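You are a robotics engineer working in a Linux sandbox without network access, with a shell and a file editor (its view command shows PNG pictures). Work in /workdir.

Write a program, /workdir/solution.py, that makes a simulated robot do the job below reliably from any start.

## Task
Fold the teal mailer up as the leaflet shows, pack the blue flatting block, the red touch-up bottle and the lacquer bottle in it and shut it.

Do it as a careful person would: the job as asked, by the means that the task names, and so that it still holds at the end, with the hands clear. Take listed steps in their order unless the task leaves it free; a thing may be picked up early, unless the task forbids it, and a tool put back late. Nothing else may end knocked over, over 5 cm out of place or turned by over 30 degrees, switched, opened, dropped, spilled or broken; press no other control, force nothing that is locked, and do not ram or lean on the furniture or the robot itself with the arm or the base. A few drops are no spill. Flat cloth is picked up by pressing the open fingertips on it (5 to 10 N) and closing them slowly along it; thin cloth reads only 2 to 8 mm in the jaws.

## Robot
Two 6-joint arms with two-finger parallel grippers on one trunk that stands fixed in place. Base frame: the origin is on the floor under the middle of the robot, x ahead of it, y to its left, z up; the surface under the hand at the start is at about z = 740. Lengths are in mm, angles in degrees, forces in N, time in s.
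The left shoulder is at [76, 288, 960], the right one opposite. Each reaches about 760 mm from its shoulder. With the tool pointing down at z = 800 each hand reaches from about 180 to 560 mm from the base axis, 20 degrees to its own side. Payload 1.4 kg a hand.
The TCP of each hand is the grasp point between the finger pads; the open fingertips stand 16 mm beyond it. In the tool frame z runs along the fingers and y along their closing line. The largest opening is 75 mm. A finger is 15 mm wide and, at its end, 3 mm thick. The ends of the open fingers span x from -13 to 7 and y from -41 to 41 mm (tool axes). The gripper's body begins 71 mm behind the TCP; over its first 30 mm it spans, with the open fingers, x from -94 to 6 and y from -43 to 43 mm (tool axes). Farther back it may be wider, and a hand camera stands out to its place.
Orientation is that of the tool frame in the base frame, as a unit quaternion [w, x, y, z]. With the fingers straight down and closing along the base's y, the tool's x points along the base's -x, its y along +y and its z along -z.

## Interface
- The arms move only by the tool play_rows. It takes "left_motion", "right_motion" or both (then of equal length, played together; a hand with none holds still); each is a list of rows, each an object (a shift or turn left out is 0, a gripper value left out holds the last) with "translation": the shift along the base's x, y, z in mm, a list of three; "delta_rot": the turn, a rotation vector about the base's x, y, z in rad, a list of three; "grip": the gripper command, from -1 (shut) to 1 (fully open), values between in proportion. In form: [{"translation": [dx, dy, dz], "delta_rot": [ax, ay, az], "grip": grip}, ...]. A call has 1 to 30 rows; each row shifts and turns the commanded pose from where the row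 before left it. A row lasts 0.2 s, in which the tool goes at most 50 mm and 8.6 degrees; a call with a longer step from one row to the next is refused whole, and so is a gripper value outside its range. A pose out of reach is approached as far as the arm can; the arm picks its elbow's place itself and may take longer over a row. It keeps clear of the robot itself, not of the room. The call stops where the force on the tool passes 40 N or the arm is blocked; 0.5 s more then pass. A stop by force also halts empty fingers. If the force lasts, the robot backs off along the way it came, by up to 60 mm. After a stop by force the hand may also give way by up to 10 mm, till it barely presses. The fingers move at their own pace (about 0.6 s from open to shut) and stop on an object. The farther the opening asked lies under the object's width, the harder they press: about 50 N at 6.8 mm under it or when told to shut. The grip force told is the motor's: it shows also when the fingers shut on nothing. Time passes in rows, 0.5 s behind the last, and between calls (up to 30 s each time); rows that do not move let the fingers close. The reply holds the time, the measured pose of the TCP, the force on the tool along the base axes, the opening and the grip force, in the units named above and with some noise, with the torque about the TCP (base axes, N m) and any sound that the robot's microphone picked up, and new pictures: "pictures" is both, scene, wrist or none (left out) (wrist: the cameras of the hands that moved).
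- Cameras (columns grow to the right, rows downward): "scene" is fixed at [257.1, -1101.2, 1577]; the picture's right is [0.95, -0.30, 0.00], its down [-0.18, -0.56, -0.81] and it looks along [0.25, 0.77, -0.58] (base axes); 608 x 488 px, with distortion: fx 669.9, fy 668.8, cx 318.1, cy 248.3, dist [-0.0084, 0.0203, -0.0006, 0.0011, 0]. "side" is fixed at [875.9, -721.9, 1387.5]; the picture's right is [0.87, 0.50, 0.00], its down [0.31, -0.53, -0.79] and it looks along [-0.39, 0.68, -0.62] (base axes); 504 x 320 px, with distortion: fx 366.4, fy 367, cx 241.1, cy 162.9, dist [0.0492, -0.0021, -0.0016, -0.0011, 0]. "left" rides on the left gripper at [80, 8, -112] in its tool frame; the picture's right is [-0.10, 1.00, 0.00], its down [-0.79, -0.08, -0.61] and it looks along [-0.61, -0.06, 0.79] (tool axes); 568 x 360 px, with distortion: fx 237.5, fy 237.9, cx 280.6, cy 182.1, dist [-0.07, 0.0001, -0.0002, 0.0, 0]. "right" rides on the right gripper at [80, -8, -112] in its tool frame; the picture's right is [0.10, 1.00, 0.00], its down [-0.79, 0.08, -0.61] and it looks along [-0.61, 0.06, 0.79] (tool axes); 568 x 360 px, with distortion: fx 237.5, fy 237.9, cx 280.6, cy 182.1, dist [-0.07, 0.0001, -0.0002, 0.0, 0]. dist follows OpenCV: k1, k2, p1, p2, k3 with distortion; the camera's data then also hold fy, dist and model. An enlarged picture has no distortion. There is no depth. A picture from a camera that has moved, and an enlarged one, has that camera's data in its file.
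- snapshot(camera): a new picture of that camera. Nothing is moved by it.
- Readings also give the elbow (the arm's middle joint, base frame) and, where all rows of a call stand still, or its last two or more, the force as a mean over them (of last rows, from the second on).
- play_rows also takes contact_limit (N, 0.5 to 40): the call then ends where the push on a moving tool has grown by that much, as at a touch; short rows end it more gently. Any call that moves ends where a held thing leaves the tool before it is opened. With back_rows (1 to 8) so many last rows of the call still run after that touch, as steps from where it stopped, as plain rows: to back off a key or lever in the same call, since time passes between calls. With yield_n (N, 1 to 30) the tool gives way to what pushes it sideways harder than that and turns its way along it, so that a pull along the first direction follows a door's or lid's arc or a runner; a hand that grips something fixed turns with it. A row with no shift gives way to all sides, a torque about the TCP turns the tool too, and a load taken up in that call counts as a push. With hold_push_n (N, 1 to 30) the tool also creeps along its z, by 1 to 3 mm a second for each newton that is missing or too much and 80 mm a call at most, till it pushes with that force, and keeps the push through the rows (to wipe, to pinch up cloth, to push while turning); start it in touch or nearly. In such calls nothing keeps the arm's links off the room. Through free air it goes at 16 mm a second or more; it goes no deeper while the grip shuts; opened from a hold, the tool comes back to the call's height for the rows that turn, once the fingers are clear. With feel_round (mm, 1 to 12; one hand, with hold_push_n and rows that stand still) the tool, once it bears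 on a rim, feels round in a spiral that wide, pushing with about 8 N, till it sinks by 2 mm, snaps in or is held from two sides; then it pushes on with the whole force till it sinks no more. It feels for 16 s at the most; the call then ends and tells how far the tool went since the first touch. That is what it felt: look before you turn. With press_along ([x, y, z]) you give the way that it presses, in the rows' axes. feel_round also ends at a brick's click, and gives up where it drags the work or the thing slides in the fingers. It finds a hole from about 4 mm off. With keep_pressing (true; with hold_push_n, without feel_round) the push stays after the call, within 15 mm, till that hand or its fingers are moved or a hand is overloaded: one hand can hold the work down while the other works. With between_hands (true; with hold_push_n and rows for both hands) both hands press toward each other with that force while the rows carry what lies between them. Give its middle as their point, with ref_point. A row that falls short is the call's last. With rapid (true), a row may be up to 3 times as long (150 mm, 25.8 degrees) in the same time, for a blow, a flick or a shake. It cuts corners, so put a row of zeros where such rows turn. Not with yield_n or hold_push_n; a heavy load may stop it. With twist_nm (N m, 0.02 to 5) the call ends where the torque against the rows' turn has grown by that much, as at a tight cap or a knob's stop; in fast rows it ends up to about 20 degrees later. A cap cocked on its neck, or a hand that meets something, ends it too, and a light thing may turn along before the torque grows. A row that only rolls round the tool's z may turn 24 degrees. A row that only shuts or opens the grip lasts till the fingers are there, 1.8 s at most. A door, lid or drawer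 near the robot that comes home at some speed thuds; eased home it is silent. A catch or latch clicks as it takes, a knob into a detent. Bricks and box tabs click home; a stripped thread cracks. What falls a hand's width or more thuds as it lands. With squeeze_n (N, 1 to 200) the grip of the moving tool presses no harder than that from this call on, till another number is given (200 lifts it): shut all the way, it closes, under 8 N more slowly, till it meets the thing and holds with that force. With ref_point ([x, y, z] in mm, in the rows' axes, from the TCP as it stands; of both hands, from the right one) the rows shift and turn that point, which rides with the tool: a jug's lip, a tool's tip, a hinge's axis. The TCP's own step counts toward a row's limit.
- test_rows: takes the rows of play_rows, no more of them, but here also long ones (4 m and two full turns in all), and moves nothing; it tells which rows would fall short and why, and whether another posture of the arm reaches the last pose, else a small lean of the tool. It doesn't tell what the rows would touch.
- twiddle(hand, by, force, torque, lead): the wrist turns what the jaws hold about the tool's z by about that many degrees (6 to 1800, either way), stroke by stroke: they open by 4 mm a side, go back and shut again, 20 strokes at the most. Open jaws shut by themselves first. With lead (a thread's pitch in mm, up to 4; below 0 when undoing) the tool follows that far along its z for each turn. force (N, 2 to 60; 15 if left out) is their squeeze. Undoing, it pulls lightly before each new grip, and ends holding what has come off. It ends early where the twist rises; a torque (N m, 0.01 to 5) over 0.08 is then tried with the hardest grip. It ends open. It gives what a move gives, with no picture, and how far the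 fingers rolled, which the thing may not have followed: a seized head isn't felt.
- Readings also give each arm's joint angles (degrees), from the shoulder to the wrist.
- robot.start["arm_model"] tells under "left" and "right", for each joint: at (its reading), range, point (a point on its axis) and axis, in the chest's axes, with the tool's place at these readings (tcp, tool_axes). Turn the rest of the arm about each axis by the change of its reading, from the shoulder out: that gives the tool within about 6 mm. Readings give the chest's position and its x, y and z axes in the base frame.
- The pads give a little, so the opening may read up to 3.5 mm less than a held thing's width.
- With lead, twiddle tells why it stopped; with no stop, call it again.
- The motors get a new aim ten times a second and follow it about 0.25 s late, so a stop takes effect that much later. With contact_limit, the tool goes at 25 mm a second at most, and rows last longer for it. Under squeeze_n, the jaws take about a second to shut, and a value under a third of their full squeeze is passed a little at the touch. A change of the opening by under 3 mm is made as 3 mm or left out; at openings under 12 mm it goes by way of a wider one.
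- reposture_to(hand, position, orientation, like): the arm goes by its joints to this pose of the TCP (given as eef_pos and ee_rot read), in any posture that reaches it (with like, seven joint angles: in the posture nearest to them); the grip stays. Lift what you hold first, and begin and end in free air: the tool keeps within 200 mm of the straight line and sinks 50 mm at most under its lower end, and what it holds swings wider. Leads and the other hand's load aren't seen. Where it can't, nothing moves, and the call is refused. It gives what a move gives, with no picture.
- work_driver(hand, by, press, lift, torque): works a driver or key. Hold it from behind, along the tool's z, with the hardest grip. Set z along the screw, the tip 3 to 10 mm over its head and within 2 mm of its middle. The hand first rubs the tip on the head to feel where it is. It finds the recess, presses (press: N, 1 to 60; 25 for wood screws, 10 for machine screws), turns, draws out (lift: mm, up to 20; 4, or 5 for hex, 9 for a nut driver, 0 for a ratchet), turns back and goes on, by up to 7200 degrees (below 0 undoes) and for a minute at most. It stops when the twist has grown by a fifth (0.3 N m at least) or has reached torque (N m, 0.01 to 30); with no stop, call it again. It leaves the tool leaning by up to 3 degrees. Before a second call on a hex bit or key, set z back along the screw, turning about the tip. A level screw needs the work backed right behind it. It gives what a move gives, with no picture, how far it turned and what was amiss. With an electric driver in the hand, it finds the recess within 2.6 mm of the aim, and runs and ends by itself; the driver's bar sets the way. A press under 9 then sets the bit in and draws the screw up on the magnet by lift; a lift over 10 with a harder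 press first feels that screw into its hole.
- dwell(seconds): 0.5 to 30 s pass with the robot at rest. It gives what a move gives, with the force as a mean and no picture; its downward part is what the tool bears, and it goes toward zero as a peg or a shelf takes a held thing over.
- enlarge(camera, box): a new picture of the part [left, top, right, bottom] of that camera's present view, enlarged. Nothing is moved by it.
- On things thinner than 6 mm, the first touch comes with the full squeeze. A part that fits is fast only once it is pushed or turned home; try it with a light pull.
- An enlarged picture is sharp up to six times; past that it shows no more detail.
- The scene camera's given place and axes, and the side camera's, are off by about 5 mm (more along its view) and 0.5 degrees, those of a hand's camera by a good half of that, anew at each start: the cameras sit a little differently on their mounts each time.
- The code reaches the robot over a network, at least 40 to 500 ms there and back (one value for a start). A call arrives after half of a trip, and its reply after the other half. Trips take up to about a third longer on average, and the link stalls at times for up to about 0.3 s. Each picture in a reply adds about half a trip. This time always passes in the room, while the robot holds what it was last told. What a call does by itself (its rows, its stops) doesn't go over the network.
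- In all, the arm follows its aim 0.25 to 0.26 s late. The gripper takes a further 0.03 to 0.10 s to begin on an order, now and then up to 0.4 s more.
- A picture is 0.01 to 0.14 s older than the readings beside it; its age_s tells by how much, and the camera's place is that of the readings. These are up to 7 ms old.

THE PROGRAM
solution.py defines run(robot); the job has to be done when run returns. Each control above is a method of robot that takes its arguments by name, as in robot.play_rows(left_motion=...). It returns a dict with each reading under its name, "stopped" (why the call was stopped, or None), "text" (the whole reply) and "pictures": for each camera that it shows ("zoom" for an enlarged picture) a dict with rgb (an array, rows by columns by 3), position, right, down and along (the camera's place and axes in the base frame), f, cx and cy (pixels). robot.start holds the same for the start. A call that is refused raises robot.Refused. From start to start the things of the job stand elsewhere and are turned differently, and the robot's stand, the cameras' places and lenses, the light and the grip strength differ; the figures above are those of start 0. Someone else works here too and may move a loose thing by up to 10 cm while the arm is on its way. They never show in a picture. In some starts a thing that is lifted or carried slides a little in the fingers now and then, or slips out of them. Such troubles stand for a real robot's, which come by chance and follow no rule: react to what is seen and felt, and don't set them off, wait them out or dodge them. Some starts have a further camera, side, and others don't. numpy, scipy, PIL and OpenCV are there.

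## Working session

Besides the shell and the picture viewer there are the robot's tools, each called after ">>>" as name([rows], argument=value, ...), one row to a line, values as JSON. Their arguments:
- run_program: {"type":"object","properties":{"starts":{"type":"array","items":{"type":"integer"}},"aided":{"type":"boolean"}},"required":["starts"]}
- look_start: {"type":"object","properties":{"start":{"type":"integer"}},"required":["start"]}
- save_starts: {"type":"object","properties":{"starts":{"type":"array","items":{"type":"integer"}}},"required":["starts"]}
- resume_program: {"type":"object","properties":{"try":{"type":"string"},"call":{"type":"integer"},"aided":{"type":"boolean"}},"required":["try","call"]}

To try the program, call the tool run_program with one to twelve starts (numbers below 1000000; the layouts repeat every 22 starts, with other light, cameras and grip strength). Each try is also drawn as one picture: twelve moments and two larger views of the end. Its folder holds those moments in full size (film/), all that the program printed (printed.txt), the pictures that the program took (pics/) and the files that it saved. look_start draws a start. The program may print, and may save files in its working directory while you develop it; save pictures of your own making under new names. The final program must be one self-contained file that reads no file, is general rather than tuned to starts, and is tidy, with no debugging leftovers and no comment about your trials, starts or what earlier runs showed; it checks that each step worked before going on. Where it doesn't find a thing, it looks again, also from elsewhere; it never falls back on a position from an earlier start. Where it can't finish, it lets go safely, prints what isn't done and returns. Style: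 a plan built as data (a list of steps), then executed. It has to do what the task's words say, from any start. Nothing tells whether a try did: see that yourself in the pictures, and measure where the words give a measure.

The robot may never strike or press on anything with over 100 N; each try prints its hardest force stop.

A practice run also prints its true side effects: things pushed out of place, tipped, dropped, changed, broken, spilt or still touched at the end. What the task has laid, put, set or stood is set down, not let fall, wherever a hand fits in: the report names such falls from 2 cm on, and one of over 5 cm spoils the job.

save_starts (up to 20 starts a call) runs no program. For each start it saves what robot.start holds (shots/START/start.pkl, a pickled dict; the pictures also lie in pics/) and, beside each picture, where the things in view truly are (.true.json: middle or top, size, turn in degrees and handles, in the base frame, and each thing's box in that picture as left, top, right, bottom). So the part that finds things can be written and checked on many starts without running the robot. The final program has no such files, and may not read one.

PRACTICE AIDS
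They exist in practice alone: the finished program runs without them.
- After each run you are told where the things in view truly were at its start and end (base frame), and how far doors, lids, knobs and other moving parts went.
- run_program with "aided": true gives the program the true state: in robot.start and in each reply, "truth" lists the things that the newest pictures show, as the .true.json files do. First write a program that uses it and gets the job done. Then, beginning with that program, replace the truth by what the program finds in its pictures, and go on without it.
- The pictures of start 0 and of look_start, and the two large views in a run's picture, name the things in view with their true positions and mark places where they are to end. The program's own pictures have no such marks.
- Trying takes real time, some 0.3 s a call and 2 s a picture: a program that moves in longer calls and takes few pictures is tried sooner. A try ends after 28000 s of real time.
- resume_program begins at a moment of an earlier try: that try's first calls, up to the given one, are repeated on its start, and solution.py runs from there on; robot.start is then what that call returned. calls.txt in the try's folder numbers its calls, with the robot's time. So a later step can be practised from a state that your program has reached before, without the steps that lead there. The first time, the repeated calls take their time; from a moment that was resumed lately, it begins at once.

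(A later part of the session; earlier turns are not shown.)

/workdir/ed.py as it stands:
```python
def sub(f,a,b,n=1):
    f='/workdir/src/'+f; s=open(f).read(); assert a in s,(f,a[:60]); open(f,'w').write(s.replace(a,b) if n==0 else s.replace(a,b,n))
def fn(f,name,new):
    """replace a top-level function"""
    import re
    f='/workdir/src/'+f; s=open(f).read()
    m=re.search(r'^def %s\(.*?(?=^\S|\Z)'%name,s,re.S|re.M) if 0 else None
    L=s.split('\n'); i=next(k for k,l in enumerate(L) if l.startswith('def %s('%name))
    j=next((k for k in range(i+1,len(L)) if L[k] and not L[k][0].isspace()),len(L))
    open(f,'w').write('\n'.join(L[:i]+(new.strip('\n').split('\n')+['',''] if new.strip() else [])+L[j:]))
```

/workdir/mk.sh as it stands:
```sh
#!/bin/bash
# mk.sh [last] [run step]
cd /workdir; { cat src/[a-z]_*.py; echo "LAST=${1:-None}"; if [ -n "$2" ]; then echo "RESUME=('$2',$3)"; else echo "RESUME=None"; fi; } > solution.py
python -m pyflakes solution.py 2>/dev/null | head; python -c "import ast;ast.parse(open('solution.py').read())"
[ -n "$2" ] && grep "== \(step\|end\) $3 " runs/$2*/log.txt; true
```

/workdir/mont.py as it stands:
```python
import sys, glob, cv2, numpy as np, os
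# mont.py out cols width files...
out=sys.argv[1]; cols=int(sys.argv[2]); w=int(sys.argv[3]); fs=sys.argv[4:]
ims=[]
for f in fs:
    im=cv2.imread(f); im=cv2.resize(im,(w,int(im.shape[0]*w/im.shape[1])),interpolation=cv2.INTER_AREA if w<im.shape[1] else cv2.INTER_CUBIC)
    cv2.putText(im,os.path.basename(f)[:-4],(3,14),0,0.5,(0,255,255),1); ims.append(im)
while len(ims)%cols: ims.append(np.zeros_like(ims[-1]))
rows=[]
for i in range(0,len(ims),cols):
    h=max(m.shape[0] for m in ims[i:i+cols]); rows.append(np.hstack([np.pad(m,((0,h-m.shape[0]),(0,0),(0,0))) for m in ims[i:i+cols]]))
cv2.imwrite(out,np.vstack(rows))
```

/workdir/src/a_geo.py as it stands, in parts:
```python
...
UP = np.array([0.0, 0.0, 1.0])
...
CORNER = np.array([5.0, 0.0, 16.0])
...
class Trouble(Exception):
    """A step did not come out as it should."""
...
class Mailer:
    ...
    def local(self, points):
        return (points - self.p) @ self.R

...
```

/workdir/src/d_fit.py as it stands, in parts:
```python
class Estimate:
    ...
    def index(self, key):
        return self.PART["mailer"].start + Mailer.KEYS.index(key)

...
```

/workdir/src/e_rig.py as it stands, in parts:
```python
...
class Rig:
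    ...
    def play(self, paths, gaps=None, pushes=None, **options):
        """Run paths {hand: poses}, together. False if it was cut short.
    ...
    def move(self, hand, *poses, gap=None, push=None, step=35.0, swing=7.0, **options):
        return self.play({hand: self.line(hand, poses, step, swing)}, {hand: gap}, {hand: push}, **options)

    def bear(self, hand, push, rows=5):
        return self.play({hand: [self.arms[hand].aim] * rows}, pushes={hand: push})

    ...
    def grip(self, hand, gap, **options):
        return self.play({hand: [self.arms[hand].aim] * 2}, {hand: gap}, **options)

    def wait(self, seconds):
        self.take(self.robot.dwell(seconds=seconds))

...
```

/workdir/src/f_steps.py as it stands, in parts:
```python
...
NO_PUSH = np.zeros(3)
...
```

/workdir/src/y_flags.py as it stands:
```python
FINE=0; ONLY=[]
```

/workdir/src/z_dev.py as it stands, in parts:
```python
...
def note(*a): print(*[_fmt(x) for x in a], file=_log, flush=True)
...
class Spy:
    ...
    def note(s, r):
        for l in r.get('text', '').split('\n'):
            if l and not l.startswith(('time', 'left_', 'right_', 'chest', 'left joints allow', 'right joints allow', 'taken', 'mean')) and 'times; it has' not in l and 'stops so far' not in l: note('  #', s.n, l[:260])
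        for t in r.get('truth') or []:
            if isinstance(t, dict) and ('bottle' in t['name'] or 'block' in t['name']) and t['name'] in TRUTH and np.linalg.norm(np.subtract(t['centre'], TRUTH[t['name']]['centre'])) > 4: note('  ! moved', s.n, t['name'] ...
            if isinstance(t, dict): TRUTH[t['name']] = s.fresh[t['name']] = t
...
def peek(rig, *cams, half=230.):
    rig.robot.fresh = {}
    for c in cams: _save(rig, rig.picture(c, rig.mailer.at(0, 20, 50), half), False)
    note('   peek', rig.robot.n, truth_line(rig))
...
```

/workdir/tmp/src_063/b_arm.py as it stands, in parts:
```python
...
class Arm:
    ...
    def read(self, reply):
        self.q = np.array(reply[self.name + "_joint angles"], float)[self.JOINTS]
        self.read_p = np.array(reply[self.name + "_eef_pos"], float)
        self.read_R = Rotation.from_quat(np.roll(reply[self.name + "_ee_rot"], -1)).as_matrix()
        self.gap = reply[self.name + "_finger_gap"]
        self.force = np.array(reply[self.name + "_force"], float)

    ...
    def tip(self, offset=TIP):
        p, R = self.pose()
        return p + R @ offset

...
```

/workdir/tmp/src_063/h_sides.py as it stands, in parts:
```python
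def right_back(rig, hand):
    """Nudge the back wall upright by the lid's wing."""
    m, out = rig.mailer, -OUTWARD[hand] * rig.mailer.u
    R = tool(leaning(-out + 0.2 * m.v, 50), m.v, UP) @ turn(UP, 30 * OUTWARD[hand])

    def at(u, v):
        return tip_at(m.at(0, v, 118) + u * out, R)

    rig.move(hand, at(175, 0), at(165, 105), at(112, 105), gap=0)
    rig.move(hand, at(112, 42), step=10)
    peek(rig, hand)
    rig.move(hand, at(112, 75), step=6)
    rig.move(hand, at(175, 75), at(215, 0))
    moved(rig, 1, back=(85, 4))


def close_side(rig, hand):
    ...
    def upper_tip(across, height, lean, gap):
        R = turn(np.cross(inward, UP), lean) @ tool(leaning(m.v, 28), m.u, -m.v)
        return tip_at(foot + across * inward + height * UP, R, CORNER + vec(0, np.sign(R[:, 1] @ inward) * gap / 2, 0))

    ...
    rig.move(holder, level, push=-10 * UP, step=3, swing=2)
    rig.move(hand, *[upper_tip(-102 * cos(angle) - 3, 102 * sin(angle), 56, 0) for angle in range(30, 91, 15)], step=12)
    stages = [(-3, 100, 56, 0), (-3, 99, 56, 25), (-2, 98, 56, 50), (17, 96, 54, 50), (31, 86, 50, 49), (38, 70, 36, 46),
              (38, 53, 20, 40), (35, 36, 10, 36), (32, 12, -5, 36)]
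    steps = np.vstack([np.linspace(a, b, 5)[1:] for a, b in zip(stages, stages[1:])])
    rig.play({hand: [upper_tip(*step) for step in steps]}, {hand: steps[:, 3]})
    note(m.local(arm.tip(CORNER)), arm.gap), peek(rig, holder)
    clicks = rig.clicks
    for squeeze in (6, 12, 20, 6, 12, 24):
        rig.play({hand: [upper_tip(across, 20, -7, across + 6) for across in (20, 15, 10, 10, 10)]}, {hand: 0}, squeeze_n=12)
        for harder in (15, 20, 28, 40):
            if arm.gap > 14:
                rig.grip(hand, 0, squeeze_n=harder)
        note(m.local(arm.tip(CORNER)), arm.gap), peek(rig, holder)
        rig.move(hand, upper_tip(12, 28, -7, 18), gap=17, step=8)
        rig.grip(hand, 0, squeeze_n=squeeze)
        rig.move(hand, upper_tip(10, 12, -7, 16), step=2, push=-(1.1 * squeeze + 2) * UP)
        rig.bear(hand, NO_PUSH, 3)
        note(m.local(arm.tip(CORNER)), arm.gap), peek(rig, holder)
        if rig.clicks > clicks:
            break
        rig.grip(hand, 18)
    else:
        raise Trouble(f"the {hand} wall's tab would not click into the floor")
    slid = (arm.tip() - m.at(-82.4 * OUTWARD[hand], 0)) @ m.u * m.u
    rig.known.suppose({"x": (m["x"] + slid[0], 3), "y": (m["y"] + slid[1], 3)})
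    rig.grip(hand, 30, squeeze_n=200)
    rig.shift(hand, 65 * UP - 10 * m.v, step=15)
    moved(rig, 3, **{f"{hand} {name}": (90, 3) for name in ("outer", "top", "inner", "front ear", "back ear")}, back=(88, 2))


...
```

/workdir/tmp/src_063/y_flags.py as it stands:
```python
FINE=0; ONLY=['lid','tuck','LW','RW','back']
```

>>> run_program(starts=[0,3,14,17], aided=true)

```text
start 0: the program ran to its end; ended at 873 s after 435 calls; force stops 0; side effects: kit box front is still touched; kit box right inner is still touched; picture: runs/066_start0/film.png
truly, at the start (base frame, mm): teal mailer middle [500.0, -141.0, 741.0], turned -15.0 degrees; blue flatting block middle [496.0, -311.0, 750.0], turned -150.0 degrees; teal mailer inside top [501.0, -137.0, 743.0], turned -15.0 degrees; red touch-up bottle middle [708.0, 124.0, 760.0], turned 0.0 degrees; lacquer bottle middle [380.0, 35.0, 760.0], turned -9.0 degrees; teal mailer left front ear middle [379.0, -191.0, 741.0], turned to -0.0 degrees (shut 90.0, open 0.0); teal mailer left wall top middle [351.0, -101.0, 741.0], turned to -0.0 degrees (shut 90.0, open 0.0); teal mailer left outer wall middle [386.0, -110.0, 741.0], turned to -0.0 degrees (shut 90.0, open 0.0); teal mailer left inner wall middle [318.0, -92.0, 741.0], turned to -0.0 degrees (shut 90.0, open 0.0); teal mailer left lid wing middle [447.0, 40.0, 741.0], turned to 0.0 degrees (shut 90.0, open 0.0); teal mailer front wall middle [479.0, -219.0, 741.0], turned to 0.0 degrees (shut 90.0, open 0.0); teal mailer left back ear middle [421.0, -37.0, 741.0], turned to 0.0 degrees (shut 90.0, open 0.0); teal mailer lid middle [542.0, 15.0, 741.0], turned to -0.0 degrees (shut 90.0, open 0.0); teal mailer tuck flap middle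 [562.0, 88.0, 741.0], turned to -0.0 degrees (shut 90.0, open 0.0); teal mailer back wall middle [522.0, -62.0, 741.0], turned to -0.0 degrees (shut 90.0, open 0.0); teal mailer right front ear middle [580.0, -245.0, 741.0], turned to -0.0 degrees (shut 90.0, open 0.0)
truly, at the end (base frame, mm): teal mailer middle [414.0, -3.0, 742.0], turned -95.0 degrees; blue flatting block middle [607.0, -353.0, 750.0], turned 175.0 degrees; teal mailer inside top [418.0, -3.0, 743.0], turned -95.0 degrees; red touch-up bottle middle [583.0, 424.0, 760.0], turned 30.0 degrees; lacquer bottle middle [391.0, 431.0, 760.0], turned 56.0 degrees; teal mailer right outer wall middle [406.0, -88.0, 774.0], turned to 90.1 degrees (shut 90.0, open 0.0); teal mailer right inner wall middle [407.0, -81.0, 777.0], turned to 107.7 degrees (shut 90.0, open 0.0); teal mailer right front ear middle [379.0, -83.0, 772.0], turned to 89.6 degrees (shut 90.0, open 0.0); teal mailer right wall top middle [407.0, -85.0, 808.0], turned to 71.3 degrees (shut 90.0, open 0.0); teal mailer left front ear middle [394.0, 82.0, 772.0], turned to 88.5 degrees (shut 90.0, open 0.0); teal mailer right back ear middle [440.0, -88.0, 776.0], turned to 89.6 degrees (shut 90.0, open 0.0); teal mailer front wall middle [365.0, 2.0, 774.0], turned to 90.5 degrees (shut 90.0, open 0.0); teal mailer left back ear middle [454.0, 77.0, 776.0], turned to 89.9 degrees (shut 90.0, open 0.0); teal mailer left outer wall middle [424.0, 115.0, 742.0], turned to 0.7 degrees (shut 90.0, open 0.0); teal mailer back wall middle [468.0, -7.0, 774.0], turned to 79.8 degrees (shut 90.0, open 0.0); teal mailer right lid wing middle [473.0, -106.0, 852.0], turned to 1.3 degrees (shut 90.0, open 0.0)
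truly, parts that move: teal mailer left front ear turns from 90 (shut) to 0 (open) degrees: -0 at the start, -17.1 to 148.2 on the way, 88.5 at the end; teal mailer left wall top turns from 90 (shut) to 0 (open) degrees: -0 at the start, -0.5 to 0.1 on the way, 0.1 at the end; teal mailer left outer wall turns from 90 (shut) to 0 (open) degrees: -0 at the start, -0.3 to 6.3 on the way, 0.7 at the end; teal mailer left inner wall turns from 90 (shut) to 0 (open) degrees: -0 at the start, -0 to 0.5 on the way, 0.1 at the end; teal mailer left lid wing turns from 90 (shut) to 0 (open) degrees: 0 at the start, 0 to 1.3 on the way, 0.9 at the end; teal mailer front wall turns from 90 (shut) to 0 (open) degrees: 0 at the start, -15.7 to 142.7 on the way, 90.5 at the end; teal mailer left back ear turns from 90 (shut) to 0 (open) degrees: 0 at the start, -5.5 to 151.7 on the way, 89.9 at the end; teal mailer lid turns from 90 (shut) to 0 (open) degrees: -0 at the start, -0.1 to 13 on the way, 0.2 at the end

start 3: the program ran to its end; ended at 722 s after 364 calls; force stops 0; side effects: kit box front is still touched; kit box right inner is still touched; picture: runs/066_start3/film.png
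truly, at the start (base frame, mm): teal mailer middle [435.0, 15.0, 741.0], turned -77.0 degrees; blue flatting block middle [364.0, -287.0, 750.0], turned -155.0 degrees; teal mailer inside top [438.0, 16.0, 743.0], turned -77.0 degrees; red touch-up bottle middle [362.0, 437.0, 760.0], turned 96.0 degrees; lacquer bottle middle [283.0, 208.0, 760.0], turned 169.0 degrees; teal mailer front wall middle [355.0, -3.0, 741.0], turned to 0.0 degrees (shut 90.0, open 0.0); teal mailer right front ear middle [380.0, -104.0, 741.0], turned to -0.0 degrees (shut 90.0, open 0.0); teal mailer left front ear middle [333.0, 99.0, 741.0], turned to -0.0 degrees (shut 90.0, open 0.0); teal mailer left inner wall middle [392.0, 200.0, 741.0], turned to -0.0 degrees (shut 90.0, open 0.0); teal mailer left wall top middle [400.0, 166.0, 741.0], turned to -0.0 degrees (shut 90.0, open 0.0); teal mailer left outer wall middle [408.0, 131.0, 741.0], turned to -0.0 degrees (shut 90.0, open 0.0); teal mailer right outer wall middle [461.0, -100.0, 741.0], turned to -0.0 degrees (shut 90.0, open 0.0); teal mailer right wall top middle [469.0, -135.0, 741.0], turned to -0.0 degrees (shut 90.0, open 0.0); teal mailer right inner wall middle [477.0, -169.0, 741.0], turned to -0.0 degrees (shut 90.0, open 0.0); teal mailer left back ear middle [489.0, 134.0, 741.0], turned to 0.0 degrees (shut 90.0, open 0.0); teal mailer back wall middle [514.0, 33.0, 741.0], turned to -0.0 degrees (shut 90.0, open 0.0)
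truly, at the end (base frame, mm): teal mailer middle [416.0, 3.0, 742.0], turned -95.0 degrees; blue flatting block middle [576.0, -316.0, 750.0], turned 178.0 degrees; teal mailer inside top [420.0, 2.0, 743.0], turned -95.0 degrees; red touch-up bottle middle [362.0, 437.0, 760.0], turned 96.0 degrees; lacquer bottle middle [490.0, 436.0, 760.0], turned -131.0 degrees; teal mailer right outer wall middle [409.0, -83.0, 774.0], turned to 90.1 degrees (shut 90.0, open 0.0); teal mailer right inner wall middle [409.0, -76.0, 777.0], turned to 107.7 degrees (shut 90.0, open 0.0); teal mailer right front ear middle [381.0, -77.0, 772.0], turned to 89.6 degrees (shut 90.0, open 0.0); teal mailer right wall top middle [409.0, -79.0, 808.0], turned to 71.4 degrees (shut 90.0, open 0.0); teal mailer left front ear middle [395.0, 88.0, 772.0], turned to 86.3 degrees (shut 90.0, open 0.0); teal mailer right back ear middle [442.0, -82.0, 776.0], turned to 89.6 degrees (shut 90.0, open 0.0); teal mailer front wall middle [367.0, 7.0, 774.0], turned to 90.0 degrees (shut 90.0, open 0.0); teal mailer left back ear middle [455.0, 84.0, 776.0], turned to 85.2 degrees (shut 90.0, open 0.0); teal mailer left outer wall middle [425.0, 121.0, 742.0], turned to 0.7 degrees (shut 90.0, open 0.0); teal mailer back wall middle [470.0, -2.0, 774.0], turned to 79.9 degrees (shut 90.0, open 0.0); teal mailer right lid wing middle [475.0, -101.0, 852.0], turned to 1.4 degrees (shut 90.0, open 0.0)
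truly, parts that move: teal mailer front wall turns from 90 (shut) to 0 (open) degrees: 0 at the start, -15.9 to 141.9 on the way, 90 at the end; teal mailer right front ear turns from 90 (shut) to 0 (open) degrees: -0 at the start, -14.3 to 150.6 on the way, 89.6 at the end; teal mailer left front ear turns from 90 (shut) to 0 (open) degrees: -0 at the start, -14.3 to 149.2 on the way, 86.3 at the end; teal mailer left inner wall turns from 90 (shut) to 0 (open) degrees: -0 at the start, -0.1 to 0.4 on the way, 0.2 at the end; teal mailer left wall top turns from 90 (shut) to 0 (open) degrees: -0 at the start, -0.4 to 0.1 on the way, 0 at the end; teal mailer left outer wall turns from 90 (shut) to 0 (open) degrees: -0 at the start, -0.4 to 6.4 on the way, 0.7 at the end; teal mailer right outer wall turns from 90 (shut) to 0 (open) degrees: -0 at the start, -2 to 90.4 on the way, 90.1 at the end; teal mailer right wall top turns from 90 (shut) to 0 (open) degrees: -0 at the start, -0.3 to 80.9 on the way, 71.4 at the end

start 14: the program ran to its end; ended at 105 s after 77 calls; force stops 0; side effects: none; picture: runs/066_start14/film.png
truly, at the start (base frame, mm): teal mailer middle [458.0, 70.0, 741.0], turned -79.0 degrees; blue flatting block middle [618.0, -130.0, 750.0], turned 114.0 degrees; teal mailer inside top [462.0, 71.0, 743.0], turned -79.0 degrees; red touch-up bottle middle [536.0, 385.0, 760.0], turned 116.0 degrees; lacquer bottle middle [636.0, 336.0, 760.0], turned 73.0 degrees; teal mailer right front ear middle [399.0, -47.0, 741.0], turned to -0.0 degrees (shut 90.0, open 0.0); teal mailer left front ear middle [360.0, 158.0, 741.0], turned to -0.0 degrees (shut 90.0, open 0.0); teal mailer left inner wall middle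 [422.0, 256.0, 741.0], turned to -0.0 degrees (shut 90.0, open 0.0); teal mailer front wall middle [378.0, 55.0, 741.0], turned to 0.0 degrees (shut 90.0, open 0.0); teal mailer left wall top middle [429.0, 222.0, 741.0], turned to -0.0 degrees (shut 90.0, open 0.0); teal mailer right outer wall middle [480.0, -46.0, 741.0], turned to -0.0 degrees (shut 90.0, open 0.0); teal mailer right wall top middle [487.0, -81.0, 741.0], turned to -0.0 degrees (shut 90.0, open 0.0); teal mailer right inner wall middle [493.0, -115.0, 741.0], turned to -0.0 degrees (shut 90.0, open 0.0); teal mailer left outer wall middle [435.0, 187.0, 741.0], turned to -0.0 degrees (shut 90.0, open 0.0); teal mailer right back ear middle [556.0, -17.0, 741.0], turned to 0.0 degrees (shut 90.0, open 0.0); teal mailer left back ear middle [517.0, 187.0, 741.0], turned to 0.0 degrees (shut 90.0, open 0.0)
truly, at the end (base frame, mm): teal mailer middle [458.0, 70.0, 741.0], turned -79.0 degrees; blue flatting block middle [618.0, -130.0, 750.0], turned 114.0 degrees; teal mailer inside top [462.0, 71.0, 743.0], turned -79.0 degrees; red touch-up bottle middle [530.0, 448.0, 760.0], turned 124.0 degrees; lacquer bottle middle [564.0, 548.0, 760.0], turned 96.0 degrees; teal mailer right inner wall middle [493.0, -115.0, 741.0], turned to -0.0 degrees (shut 90.0, open 0.0); teal mailer right back ear middle [556.0, -17.0, 741.0], turned to 0.0 degrees (shut 90.0, open 0.0); teal mailer right wall top middle [487.0, -81.0, 741.0], turned to -0.0 degrees (shut 90.0, open 0.0); teal mailer right lid wing middle [634.0, 4.0, 741.0], turned to 0.0 degrees (shut 90.0, open 0.0); teal mailer right outer wall middle [480.0, -46.0, 741.0], turned to -0.0 degrees (shut 90.0, open 0.0); teal mailer right front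 ear middle [399.0, -47.0, 741.0], turned to -0.0 degrees (shut 90.0, open 0.0); teal mailer back wall middle [538.0, 86.0, 741.0], turned to -0.0 degrees (shut 90.0, open 0.0); teal mailer lid middle [616.0, 101.0, 741.0], turned to -0.0 degrees (shut 90.0, open 0.0); teal mailer left inner wall middle [422.0, 256.0, 741.0], turned to -0.0 degrees (shut 90.0, open 0.0); teal mailer tuck flap middle [691.0, 115.0, 741.0], turned to -0.0 degrees (shut 90.0, open 0.0); teal mailer left wall top middle [429.0, 222.0, 741.0], turned to -0.0 degrees (shut 90.0, open 0.0)
truly, parts that move: teal mailer right front ear turns from 90 (shut) to 0 (open) degrees: -0 at the start, -0 to -0 on the way, -0 at the end; teal mailer left front ear turns from 90 (shut) to 0 (open) degrees: -0 at the start, -0 to -0 on the way, -0 at the end; teal mailer left inner wall turns from 90 (shut) to 0 (open) degrees: -0 at the start, -0 to -0 on the way, -0 at the end; teal mailer front wall turns from 90 (shut) to 0 (open) degrees: 0 at the start, 0 to 0 on the way, 0 at the end; teal mailer left wall top turns from 90 (shut) to 0 (open) degrees: -0 at the start, -0 to -0 on the way, -0 at the end; teal mailer right outer wall turns from 90 (shut) to 0 (open) degrees: -0 at the start, -0 to -0 on the way, -0 at the end; teal mailer right wall top turns from 90 (shut) to 0 (open) degrees: -0 at the start, -0 to -0 on the way, -0 at the end; teal mailer right inner wall turns from 90 (shut) to 0 (open) degrees: -0 at the start, -0 to -0 on the way, -0 at the end

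start 17: the program ran to its end; ended at 1105 s after 660 calls; force stops 1, the hardest at 46 N; side effects: none; picture: runs/066_start17/film.png
truly, at the start (base frame, mm): teal mailer middle [546.0, 104.0, 741.0], turned 108.0 degrees; blue flatting block middle [310.0, -202.0, 750.0], turned -135.0 degrees; teal mailer inside top [542.0, 102.0, 743.0], turned 108.0 degrees; red touch-up bottle middle [277.0, 453.0, 760.0], turned -65.0 degrees; lacquer bottle middle [477.0, 384.0, 760.0], turned -81.0 degrees; teal mailer tuck flap middle [320.0, 31.0, 741.0], turned to -0.0 degrees (shut 90.0, open 0.0); teal mailer lid middle [392.0, 54.0, 741.0], turned to -0.0 degrees (shut 90.0, open 0.0); teal mailer left lid wing middle [423.0, -39.0, 741.0], turned to 0.0 degrees (shut 90.0, open 0.0); teal mailer right lid wing middle [363.0, 148.0, 741.0], turned to 0.0 degrees (shut 90.0, open 0.0); teal mailer right inner wall middle [488.0, 284.0, 741.0], turned to -0.0 degrees (shut 90.0, open 0.0); teal mailer back wall middle [468.0, 79.0, 741.0], turned to -0.0 degrees (shut 90.0, open 0.0); teal mailer right back ear middle [438.0, 178.0, 741.0], turned to 0.0 degrees (shut 90.0, open 0.0); teal mailer right wall top middle [499.0, 251.0, 741.0], turned to -0.0 degrees (shut 90.0, open 0.0); teal mailer left back ear middle [502.0, -20.0, 741.0], turned to 0.0 degrees (shut 90.0, open 0.0); teal mailer right outer wall middle [510.0, 216.0, 741.0], turned to -0.0 degrees (shut 90.0, open 0.0); teal mailer left outer wall middle [582.0, -9.0, 741.0], turned to -0.0 degrees (shut 90.0, open 0.0)
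truly, at the end (base frame, mm): teal mailer middle [385.0, 9.0, 741.0], turned -93.0 degrees; blue flatting block middle [378.0, -26.0, 753.0], turned 171.0 degrees; teal mailer inside top [389.0, 9.0, 743.0], turned -93.0 degrees; lacquer bottle middle [373.0, 38.0, 763.0], turned -79.0 degrees; teal mailer left wall top middle [390.0, 91.0, 807.0], turned to 88.8 degrees (shut 90.0, open 0.0); teal mailer right wall top middle [381.0, -74.0, 806.0], turned to 92.2 degrees (shut 90.0, open 0.0); teal mailer left front ear middle [362.0, 93.0, 773.0], turned to 89.4 degrees (shut 90.0, open 0.0); teal mailer right front ear middle [353.0, -72.0, 773.0], turned to 89.4 degrees (shut 90.0, open 0.0); teal mailer left outer wall middle [390.0, 95.0, 774.0], turned to 89.6 degrees (shut 90.0, open 0.0); teal mailer right outer wall middle [380.0, -77.0, 774.0], turned to 89.6 degrees (shut 90.0, open 0.0); teal mailer left inner wall middle [390.0, 88.0, 775.0], turned to 90.6 degrees (shut 90.0, open 0.0); teal mailer left lid wing middle [392.0, 83.0, 781.0], turned to 89.1 degrees (shut 90.0, open 0.0); teal mailer right inner wall middle [381.0, -70.0, 775.0], turned to 87.1 degrees (shut 90.0, open 0.0); teal mailer right lid wing middle [383.0, -66.0, 781.0], turned to 89.1 degrees (shut 90.0, open 0.0); teal mailer right back ear middle [407.0, -75.0, 772.0], turned to 89.4 degrees (shut 90.0, open 0.0); teal mailer left back ear middle [417.0, 90.0, 772.0], turned to 89.4 degrees (shut 90.0, open 0.0)
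truly, parts that move: teal mailer tuck flap turns from 90 (shut) to 0 (open) degrees: -0 at the start, -1.3 to 132.6 on the way, 88.1 at the end; teal mailer lid turns from 90 (shut) to 0 (open) degrees: -0 at the start, -2.8 to 91.5 on the way, 91.5 at the end; teal mailer left lid wing turns from 90 (shut) to 0 (open) degrees: 0 at the start, 0 to 148.6 on the way, 89.1 at the end; teal mailer right lid wing turns from 90 (shut) to 0 (open) degrees: 0 at the start, 0 to 149.3 on the way, 89.1 at the end; teal mailer right inner wall turns from 90 (shut) to 0 (open) degrees: -0 at the start, -0.1 to 111.5 on the way, 87.1 at the end; teal mailer back wall turns from 90 (shut) to 0 (open) degrees: -0 at the start, -0.2 to 139 on the way, 91.2 at the end; teal mailer right back ear turns from 90 (shut) to 0 (open) degrees: 0 at the start, -1.2 to 159 on the way, 89.4 at the end; teal mailer right wall top turns from 90 (shut) to 0 (open) degrees: -0 at the start, -0.4 to 94.3 on the way, 92.2 at the end
```

```bash
cd /workdir; ./st 4
```

```text
02:44:09
066_start0: == step 25 close_side [right] call 378 | FAILED [close_side] Trouble("the right wall's tab would not click into the floor") 
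066_start14: == step 5 clear_bench [] call 45 | FAILED [clear_bench take] Trouble('the right hand cannot get at the blue flatting block') 
066_start17: == end 56 call 660 | 
066_start3: == step 25 close_side [right] call 307 | FAILED [close_side] Trouble("the right wall's tab would not click into the floor") 
```

```bash
cd /workdir; for s in 3 17; do echo "--- $s"; sed -n '/step 24 /,/step 26 /p' runs/066_start$s/log.txt | cut -c1-150 | sed -E "s/ (LFE|LBE|LO|LT|LI|RFE|RBE|front|RO|LW|RW|lid)=-?[0-9]+\b//g" | head -24; done; echo; sed -n '/step 31 /,/step 33 /p' runs/066_start17/log.txt | cut -c1-170| sed -E "s/ (LFE|LBE|RI|RT|RFE|RBE|front|RO|LW|RW|lid)=-?[0-9]+\b//g"; grep -n "#" runs/066_start17/log.txt | cut -c1-200; python mont.py tmp/m.jpg 4 400 $(ls runs/066_start3/v*.jpg | tail -13|head -4)
```

```text
--- 3
== step 24 right_back [right] call 302
peek 305 [413.0, 0.0, 741.0] y-95.0 t0 back=91
== step 25 close_side [right] call 307
[69.1 0.9 26. ] 34.6
peek 316 [414.0, 2.0, 741.0] y-95.0 t0 back=81 RI=70 RT=81
[81.3 0.8 26.4] 14.0
peek 318 [414.0, 2.0, 741.0] y-95.0 t0 back=81 RI=110 RT=70
[81.3 -2.1 24.9] 11.2
peek 323 [414.0, 2.0, 741.0] y-95.0 t0 back=81 RI=106 RT=74
[81.6 -4.9 21.4] 10.8
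peek 326 [414.0, 2.0, 742.0] y-95.0 t0 back=81 RI=109 RT=71
[82.1 -5.8 23.6] 10.4
peek 331 [414.0, 2.0, 741.0] y-95.0 t0 back=81 RI=104 RT=76
[81.5 -7.3 21.1] 10.8
peek 334 [414.0, 2.0, 742.0] y-95.0 t1 back=81 RI=109 RT=72
[80.9 -7.7 24.1] 10.4
peek 339 [414.0, 2.0, 741.0] y-95.0 t0 back=81 RI=103 RT=77
[82. -9.2 17. ] 11.2
peek 342 [414.0, 2.0, 742.0] y-95.0 t1 back=80 RI=110 RT=70
[80.1 -8.6 26.7] 9.7
peek 347 [415.0, 2.0, 741.0] y-95.0 t0 back=80 RI=115 RT=65
[81.3 -6. 27.1] 10.8
peek 350 [415.0, 3.0, 742.0] y-95.0 t0 back=80 RI=112 RT=68
[80.1 -6.3 27.4] 10.4
--- 17
== step 24 right_back [right] call 351
peek 354 [388.0, 4.0, 742.0] y-93.0 t0 back=92
== step 25 close_side [right] call 356
[66.6 -1.4 21.6] 35.7
peek 365 [387.0, 9.0, 741.0] y-93.0 t0 back=81 RI=68 RT=85
[79.6 -2.5 23. ] 12.3
peek 367 [387.0, 9.0, 741.0] y-93.0 t0 back=81 RI=109 RT=69
[79.2 -6.4 13.7] 10.8
peek 372 [387.0, 9.0, 741.0] y-93.0 t0 back=81 RI=105 RT=75
[79.7 -8. 17. ] 10.5
peek 375 [387.0, 9.0, 742.0] y-92.0 t0 back=81 RI=108 RT=72
[80. -7.3 20.2] 10.5
peek 380 [387.0, 9.0, 741.0] y-92.0 t0 back=81 RI=104 RT=77
[81.1 -9.2 18.7] 11.1
peek 383 [387.0, 9.0, 742.0] y-92.0 t0 back=81 RI=106 RT=74
# 386 heard: click
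[79.9 -9.5 10.6] 9.6
peek 388 [387.0, 8.0, 742.0] y-92.0 t0 back=81 RI=100 RT=80
== step 26 survey [right] call 390

== step 31 hold_front [right] call 412
pinch 2.1
== step 32 close_side [left] call 416
[-65.4 0.1 21.5] 36.9
peek 426 [388.0, 6.0, 741.0] y-93.0 t0 LI=53 LO=89 LT=98
[-78.7 -1.7 24.1] 9.6
peek 429 [388.0, 6.0, 741.0] y-93.0 t0 LI=110 LO=90 LT=70
[-78.4 -5.6 26.6] 9.9
peek 434 [388.0, 6.0, 741.0] y-93.0 t0 LI=109 LO=90 LT=71
[-78.4 -7.8 20.5] 9.9
peek 437 [388.0, 6.0, 742.0] y-93.0 t0 LI=104 LO=90 LT=77
# 440 heard: click
[-77.5 -10.1 13.1] 9.9
peek 442 [388.0, 6.0, 741.0] y-93.0 t0 LI=98 LO=90 LT=83
== step 33 survey [left] call 444
159:# 386 heard: click
183:# 440 heard: click
221:# 504 heard: thud
222:# 504 stopped in row 22 (left hand): the held thing left the tool; the commanded pose is now the measured one
227:# 513 stopped in row 3 (left hand): the force on the tool passed its limit at 46 N (the readings are from after the stop); the commanded pose is now the measured one
318:# 639 stopped in row 4 (right hand): the held thing left the tool; the commanded pose is now the measured one
```

View /workdir/tmp/m.jpg

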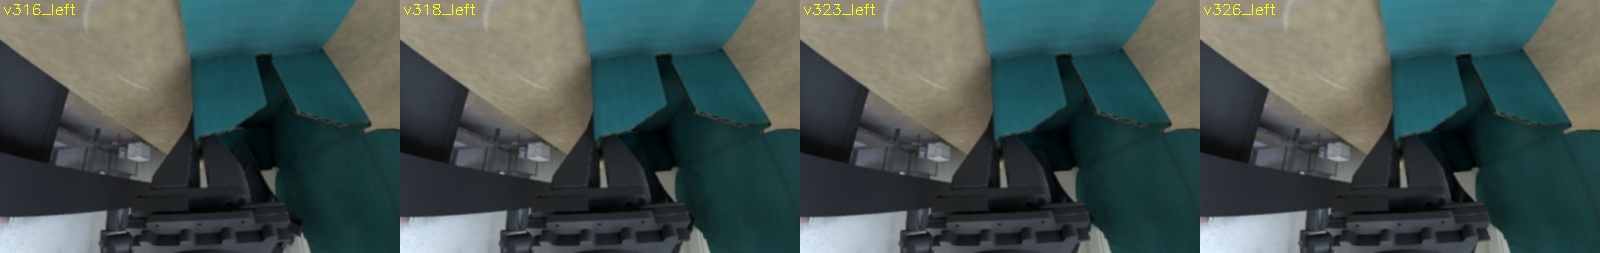

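```bash
cd /workdir; for s in 0 3 17; do echo "--- $s"; sed -n '/step 14 /,/step 36 /p' runs/066_start$s/log.txt | grep "look\|== step 1[45]\|seat" | sed -E 's/.*\] (.*)\| true.* t[0-9]+/\1 |/' | cut -c1-170 | sed -n '1,6p;9p;12,17p'; done;  sed -n '/step 14 /,/step 16 /p' runs/066_start3/log.txt | cut -c1-120 | grep -v look; sed -n '/step 39 /,/step 44 /p' runs/066_start17/log.txt | cut -c1-140 | grep -v "moved\|look\|peek"
```

```text
--- 0
== step 14 fold_front [] call 245
front=83 back=44  | front=85 LFE=-6 RFE=-6 RI=4
== step 15 press_back [] call 271
front=83 back=81 lid=2  | front=85 LFE=-6 RFE=-6 RI=4
front=88 back=81 lid=2 LFE=87  | back=78 front=90 LFE=89 RFE=-6 RI=4
front=88 back=73 lid=2 LFE=86 LBE=90  | back=73 front=90 LBE=90 LFE=89 RFE=-6 RI=4
front=89 back=69 lid=2 LFE=87 LBE=90 RFE=84 RBE=89  | back=69 front=90 LBE=90 LFE=89 RBE=90 RFE=86
--- 3
== step 14 fold_front [] call 169
front=82 back=48  | front=83
== step 15 press_back [] call 195
front=82 back=81 lid=2  | front=83
front=89 back=80 lid=3 LFE=87  | back=78 front=90 LFE=87
front=89 back=69 lid=2 LFE=87 LBE=86  | back=70 front=90 LBE=85 LFE=86
front=89 back=65 lid=2 LFE=87 LBE=86 RFE=85 RBE=88  | back=66 front=90 LBE=85 LFE=86 RBE=88 RFE=88
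--- 17
== step 14 fold_front [] call 214
front=83 back=44  | front=84 LFE=-5 RFE=-5
== step 15 press_back [] call 241
front=83 back=81 lid=2  | front=84 LFE=-5 RFE=-5
front=88 back=81 lid=2 LFE=84  | back=79 front=90 LFE=86 RFE=-5
front=88 back=69 lid=2 LFE=83 LBE=84  | back=69 front=90 LBE=84 LFE=86 RFE=-5
front=89 back=66 LFE=83 LBE=84 RFE=85 RBE=94  | back=66 front=90 LBE=84 LFE=86 RBE=94 RFE=86
== step 29 seat_side [right] call 400
front=89 back=88 LFE=83 LBE=85 RFE=90 RBE=90 RO=91 RT=90 RI=90  | LBE=84 LFE=86 RBE=89 RFE=89 RI=85 RO=90 RT=94
front=88 back=88 LFE=90 LBE=90 LO=91 LT=90 LI=90 RFE=90 RBE=90 RO=91 RT=90 RI=90  | back=89 front=90 LFE=89 LI=98 LT=81 RBE=89 RFE=89 RI=85 RO=90 RT=94
front=88 back=88 LFE=90 LBE=90 LO=92 LT=90 LI=90 RFE=90 RBE=90 RO=91 RT=90 RI=90  | LFE=89 LI=98 LO=90 LT=81 RBE=89 RFE=89 RI=85 RO=90 RT=94
== step 36 seat_side [left] call 454
== step 14 fold_front [] call 169
lag 67.1 [ 2.7 -7.2 -2.9] [0. 0. 0.]
lag 67.1 [ 1. -5.3 -2.5] [ 1.9 -5. -2. ]
lag 82.9 [1.7 1.8 0.4] [ 2.6 -8.7 -3.8]
lag 98.7 [0.4 3.9 2.4] [ 3.8 -7.5 -3.5]
lag 114.5 [-1. 6.8 3.2] [ 4.1 -4.7 -1.9]
lag 114.5 [1.4 3.6 3.6] [3.4 0.1 0.4]
lag 130.2 [1.1 4.4 4.4] [4.4 2.6 2.9]
lag 146.0 [1.1 8.6 0.7] [5.2 5.7 6. ]
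lag 146.0 [1.7 6.3 1.5] [ 6. 11.7 6.4]
lag 146.0 [ 2.2 -3.1 0.3] [ 7.1 16.1 7.5]
[-7.2 -9.2 30.8] [-5.3 0.7 4.6] [56.3 25.6 2.3]
peek 186 [412.0, -1.0, 741.0] y-95.0 t0 back=48 front=141 LFE=-14 RFE=-14
== step 15 press_back [] call 195
[ 16.1 -26.8 67.8] [ 15. -31.6 59.5] [ 0.1 -0.7 3.5]
peek 205 [412.0, -1.0, 741.0] y-96.0 t0 back=137 front=83 LBE=-3 lid=9
== step 16 hold_front [right] call 215
== step 39 pack [0 block] call 467
spot blue right 0.83 [ 589.8 -317.8 750. ] -2.0 True T[580, -308, 750] y179.0 t0
gap 37.5 [ 592.1 -318.5 746.4]
T[387, -21, 753] y177.0 t0 T[395, 7, 741] y-92.0 t0
== step 40 rest [right] call 482
== step 41 pack [1 rear] call 483
spot red left 0.83 [287.8 454.2 760. ] 0.00 True T[277, 453, 760] y-65.0 t0
gap 30.9 [287.1 457.4 751.9]
T[413, 45, 763] y-145.0 t0 T[395, 11, 741] y-94.0 t0
== step 42 pack [2 front] call 498
spot cream left 0.59 [488. 444.2 760. ] 0.00 True T[475, 443, 760] y-74.0 t0
gap 30.9 [490.4 445.5 752.2]
# 504 heard: thud
# 504 stopped in row 22 (left hand): the held thing left the tool; the commanded pose is now the measured one
SLIP 0.00 [374.8 78.8 839.2] stopped in row 22 (left hand): the held thing left the tool; the commanded pose is now the measured one
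spot cream left 0.66 [374.2 114.5 760. ] 0.00 True T[359, 117, 760] y-97.0 t0
spot cream left 0.71 [372.9 114.6 760. ] 0.00 True T[359, 117, 760] y-97.0 t0
# 513 stopped in row 3 (left hand): the force on the tool passed its limit at 46 N (the readings are from after the stop); the commanded pos
gap 3.3 [394.8 73.7 803.5]
spot cream left 0.72 [373.3 114. 760. ] 0.00 True T[359, 117, 760] y-97.0 t0
gap 30.9 [375.8 112.6 751.4]
T[363, 48, 763] y-74.0 t0 T[382, 11, 741] y-93.0 t0
== step 43 survey [] call 535
== step 44 hold_front [right] call 539
```

```bash
cd /workdir; python - <<'EOF'
exec(open('/workdir/ed.py').read())
sub('h_sides.py','''    rig.move(hand, at(112, 42), step=10)
    peek(rig, hand)
    rig.move(hand, at(112, 75), step=6)
''','''    rig.move(hand, at(112, 36), step=10)
    peek(rig, hand)
    rig.wait(25)
    rig.move(hand, at(112, 75), step=6)
    peek(rig, hand)
''')
s=open('/workdir/src/h_sides.py').read()
i=s.index('    for squeeze in (6, 12, 20'); j=s.index('    else:\n        raise Trouble(f"the {hand} wall')
new='''    rig.play({hand: [upper_tip(across, 20, -7, across + 6) for across in (20, 15, 10, 10, 10)]}, {hand: 0}, squeeze_n=12)
    for harder in (15, 20, 28, 40):
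        if arm.gap > 14:
            rig.grip(hand, 0, squeeze_n=harder)
    note(m.local(arm.tip(CORNER)), arm.gap), peek(rig, holder)
    for squeeze in (10, 16, 22, 10, 16, 26):
        rig.grip(hand, 17)
        rig.move(hand, upper_tip(11, 30, -2, 17), step=8)
        rig.grip(hand, 0, squeeze_n=squeeze)
        height = arm.tip()[2]
        note("sq", squeeze, m.local(arm.tip(CORNER)), arm.gap, rig.robot.last[hand + "_grip_force"], arm.force)
        for push in range(8, 41, 8):
            rig.move(hand, upper_tip(8, 20, -2, 10), step=3, push=-push * UP)
            note("   ", push, m.local(arm.tip(CORNER)), arm.gap, arm.force), peek(rig, holder)
            if rig.clicks > clicks or rig.stopped or arm.tip()[2] < height - 9:
                break
        rig.bear(hand, NO_PUSH, 3)
        if rig.clicks > clicks:
            break
'''
open('/workdir/src/h_sides.py','w').write(s[:i]+new+s[j:])
EOF
echo "FINE=1; ONLY=['back','front','RT','RI','LT','LI']" > src/y_flags.py; ./mk.sh 26 066 24
```

```text
runs/066_start0/log.txt:== step 24 right_back [right] call 373
runs/066_start17/log.txt:== step 24 right_back [right] call 351
runs/066_start3/log.txt:== step 24 right_back [right] call 302
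```

>>> resume_program(try="066_start3", call=302, aided=true)

```text
start 3: the program ran to its end; ended at 699 s after 31 calls; force stops 0; side effects: kit box front is still touched; picture: runs/067_start3/film.png
truly, at the start (base frame, mm): teal mailer middle [435.0, 15.0, 741.0], turned -77.0 degrees; blue flatting block middle [364.0, -287.0, 750.0], turned -155.0 degrees; teal mailer inside top [438.0, 16.0, 743.0], turned -77.0 degrees; red touch-up bottle middle [362.0, 437.0, 760.0], turned 96.0 degrees; lacquer bottle middle [283.0, 208.0, 760.0], turned 169.0 degrees; teal mailer front wall middle [355.0, -3.0, 741.0], turned to 0.0 degrees (shut 90.0, open 0.0); teal mailer right front ear middle [380.0, -104.0, 741.0], turned to -0.0 degrees (shut 90.0, open 0.0); teal mailer left front ear middle [333.0, 99.0, 741.0], turned to -0.0 degrees (shut 90.0, open 0.0); teal mailer left inner wall middle [392.0, 200.0, 741.0], turned to -0.0 degrees (shut 90.0, open 0.0); teal mailer left wall top middle [400.0, 166.0, 741.0], turned to -0.0 degrees (shut 90.0, open 0.0); teal mailer left outer wall middle [408.0, 131.0, 741.0], turned to -0.0 degrees (shut 90.0, open 0.0); teal mailer right outer wall middle [461.0, -100.0, 741.0], turned to -0.0 degrees (shut 90.0, open 0.0); teal mailer right wall top middle [469.0, -135.0, 741.0], turned to -0.0 degrees (shut 90.0, open 0.0); teal mailer right inner wall middle [477.0, -169.0, 741.0], turned to -0.0 degrees (shut 90.0, open 0.0); teal mailer left back ear middle [489.0, 134.0, 741.0], turned to 0.0 degrees (shut 90.0, open 0.0); teal mailer back wall middle [514.0, 33.0, 741.0], turned to -0.0 degrees (shut 90.0, open 0.0)
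truly, at the end (base frame, mm): teal mailer middle [413.0, 1.0, 742.0], turned -96.0 degrees; blue flatting block middle [576.0, -316.0, 750.0], turned 178.0 degrees; teal mailer inside top [417.0, 1.0, 743.0], turned -96.0 degrees; red touch-up bottle middle [362.0, 437.0, 760.0], turned 96.0 degrees; lacquer bottle middle [490.0, 436.0, 760.0], turned -131.0 degrees; teal mailer right wall top middle [404.0, -81.0, 807.0], turned to 80.9 degrees (shut 90.0, open 0.0); teal mailer left front ear middle [393.0, 87.0, 772.0], turned to 86.4 degrees (shut 90.0, open 0.0); teal mailer front wall middle [364.0, 6.0, 774.0], turned to 90.4 degrees (shut 90.0, open 0.0); teal mailer right inner wall middle [405.0, -77.0, 776.0], turned to 98.4 degrees (shut 90.0, open 0.0); teal mailer right front ear middle [377.0, -79.0, 772.0], turned to 89.4 degrees (shut 90.0, open 0.0); teal mailer right outer wall middle [404.0, -85.0, 774.0], turned to 89.6 degrees (shut 90.0, open 0.0); teal mailer right lid wing middle [454.0, -102.0, 854.0], turned to 1.4 degrees (shut 90.0, open 0.0); teal mailer right back ear middle [433.0, -84.0, 773.0], turned to 89.4 degrees (shut 90.0, open 0.0); teal mailer left back ear middle [449.0, 82.0, 773.0], turned to 85.2 degrees (shut 90.0, open 0.0); teal mailer left outer wall middle [424.0, 119.0, 742.0], turned to 0.8 degrees (shut 90.0, open 0.0); teal mailer back wall middle [462.0, -4.0, 775.0], turned to 88.3 degrees (shut 90.0, open 0.0)
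truly, parts that move: teal mailer front wall turns from 90 (shut) to 0 (open) degrees: 0 at the start, -15.9 to 141.9 on the way, 90.4 at the end; teal mailer right front ear turns from 90 (shut) to 0 (open) degrees: -0 at the start, -14.3 to 150.6 on the way, 89.4 at the end; teal mailer left front ear turns from 90 (shut) to 0 (open) degrees: -0 at the start, -14.3 to 149.2 on the way, 86.4 at the end; teal mailer left inner wall turns from 90 (shut) to 0 (open) degrees: -0 at the start, -0.1 to 0.4 on the way, 0.2 at the end; teal mailer left wall top turns from 90 (shut) to 0 (open) degrees: -0 at the start, -0.4 to 0.1 on the way, -0.1 at the end; teal mailer left outer wall turns from 90 (shut) to 0 (open) degrees: -0 at the start, -0.4 to 6.5 on the way, 0.8 at the end; teal mailer right outer wall turns from 90 (shut) to 0 (open) degrees: -0 at the start, -2 to 90.4 on the way, 89.6 at the end; teal mailer right wall top turns from 90 (shut) to 0 (open) degrees: -0 at the start, -0.3 to 84.4 on the way, 80.9 at the end
```

```bash
cd /workdir; W=150 ./lg | sed -E 's/\[4[0-9.]+, .* t[0-9]+//' | paste -sd' ' | sed 's/ peek [0-9]*//g; s/ sq /\nsq /g; s/ \([0-9]* \[\)/\n  \1/g' | cut -c1-150
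```

```text
--- 067_start3 == step 24 right_back [right] call 302  back=91.5 front=90.1  back=81.7 front=90.1 == step 25 close_side [right] call
  309 [68.3 1. 25.6] 36.0  back=81.5 front=90.0 RI=67.4 RT=82.5 [81.7 -1.8 26.5] 10.8  back=81.5 front=90.1 RI=110.8 RT=69.2
sq
  10 [82.3 -5.3 31.5] 9.0 9.6 [ 0.1 0.1 -0.4] 
  8 [82.6 -5.5 29.2] 9.4 [-0.5 0.7 13.1]  back=80.6 front=90.0 RI=106.7 RT=73.4 
  16 [81.9 -8.3 27.1] 9.4 [-1.7 -1.3 18.3]  back=80.7 front=90.0 RI=102.2 RT=78.1 # 329 heard: click 
  24 [ 86. -12.5 16.1] 9.7 [ 1.9 1.8 18.1]  back=84.0 front=90.0 RI=99.4 RT=81.0 == end 26 call 333
```

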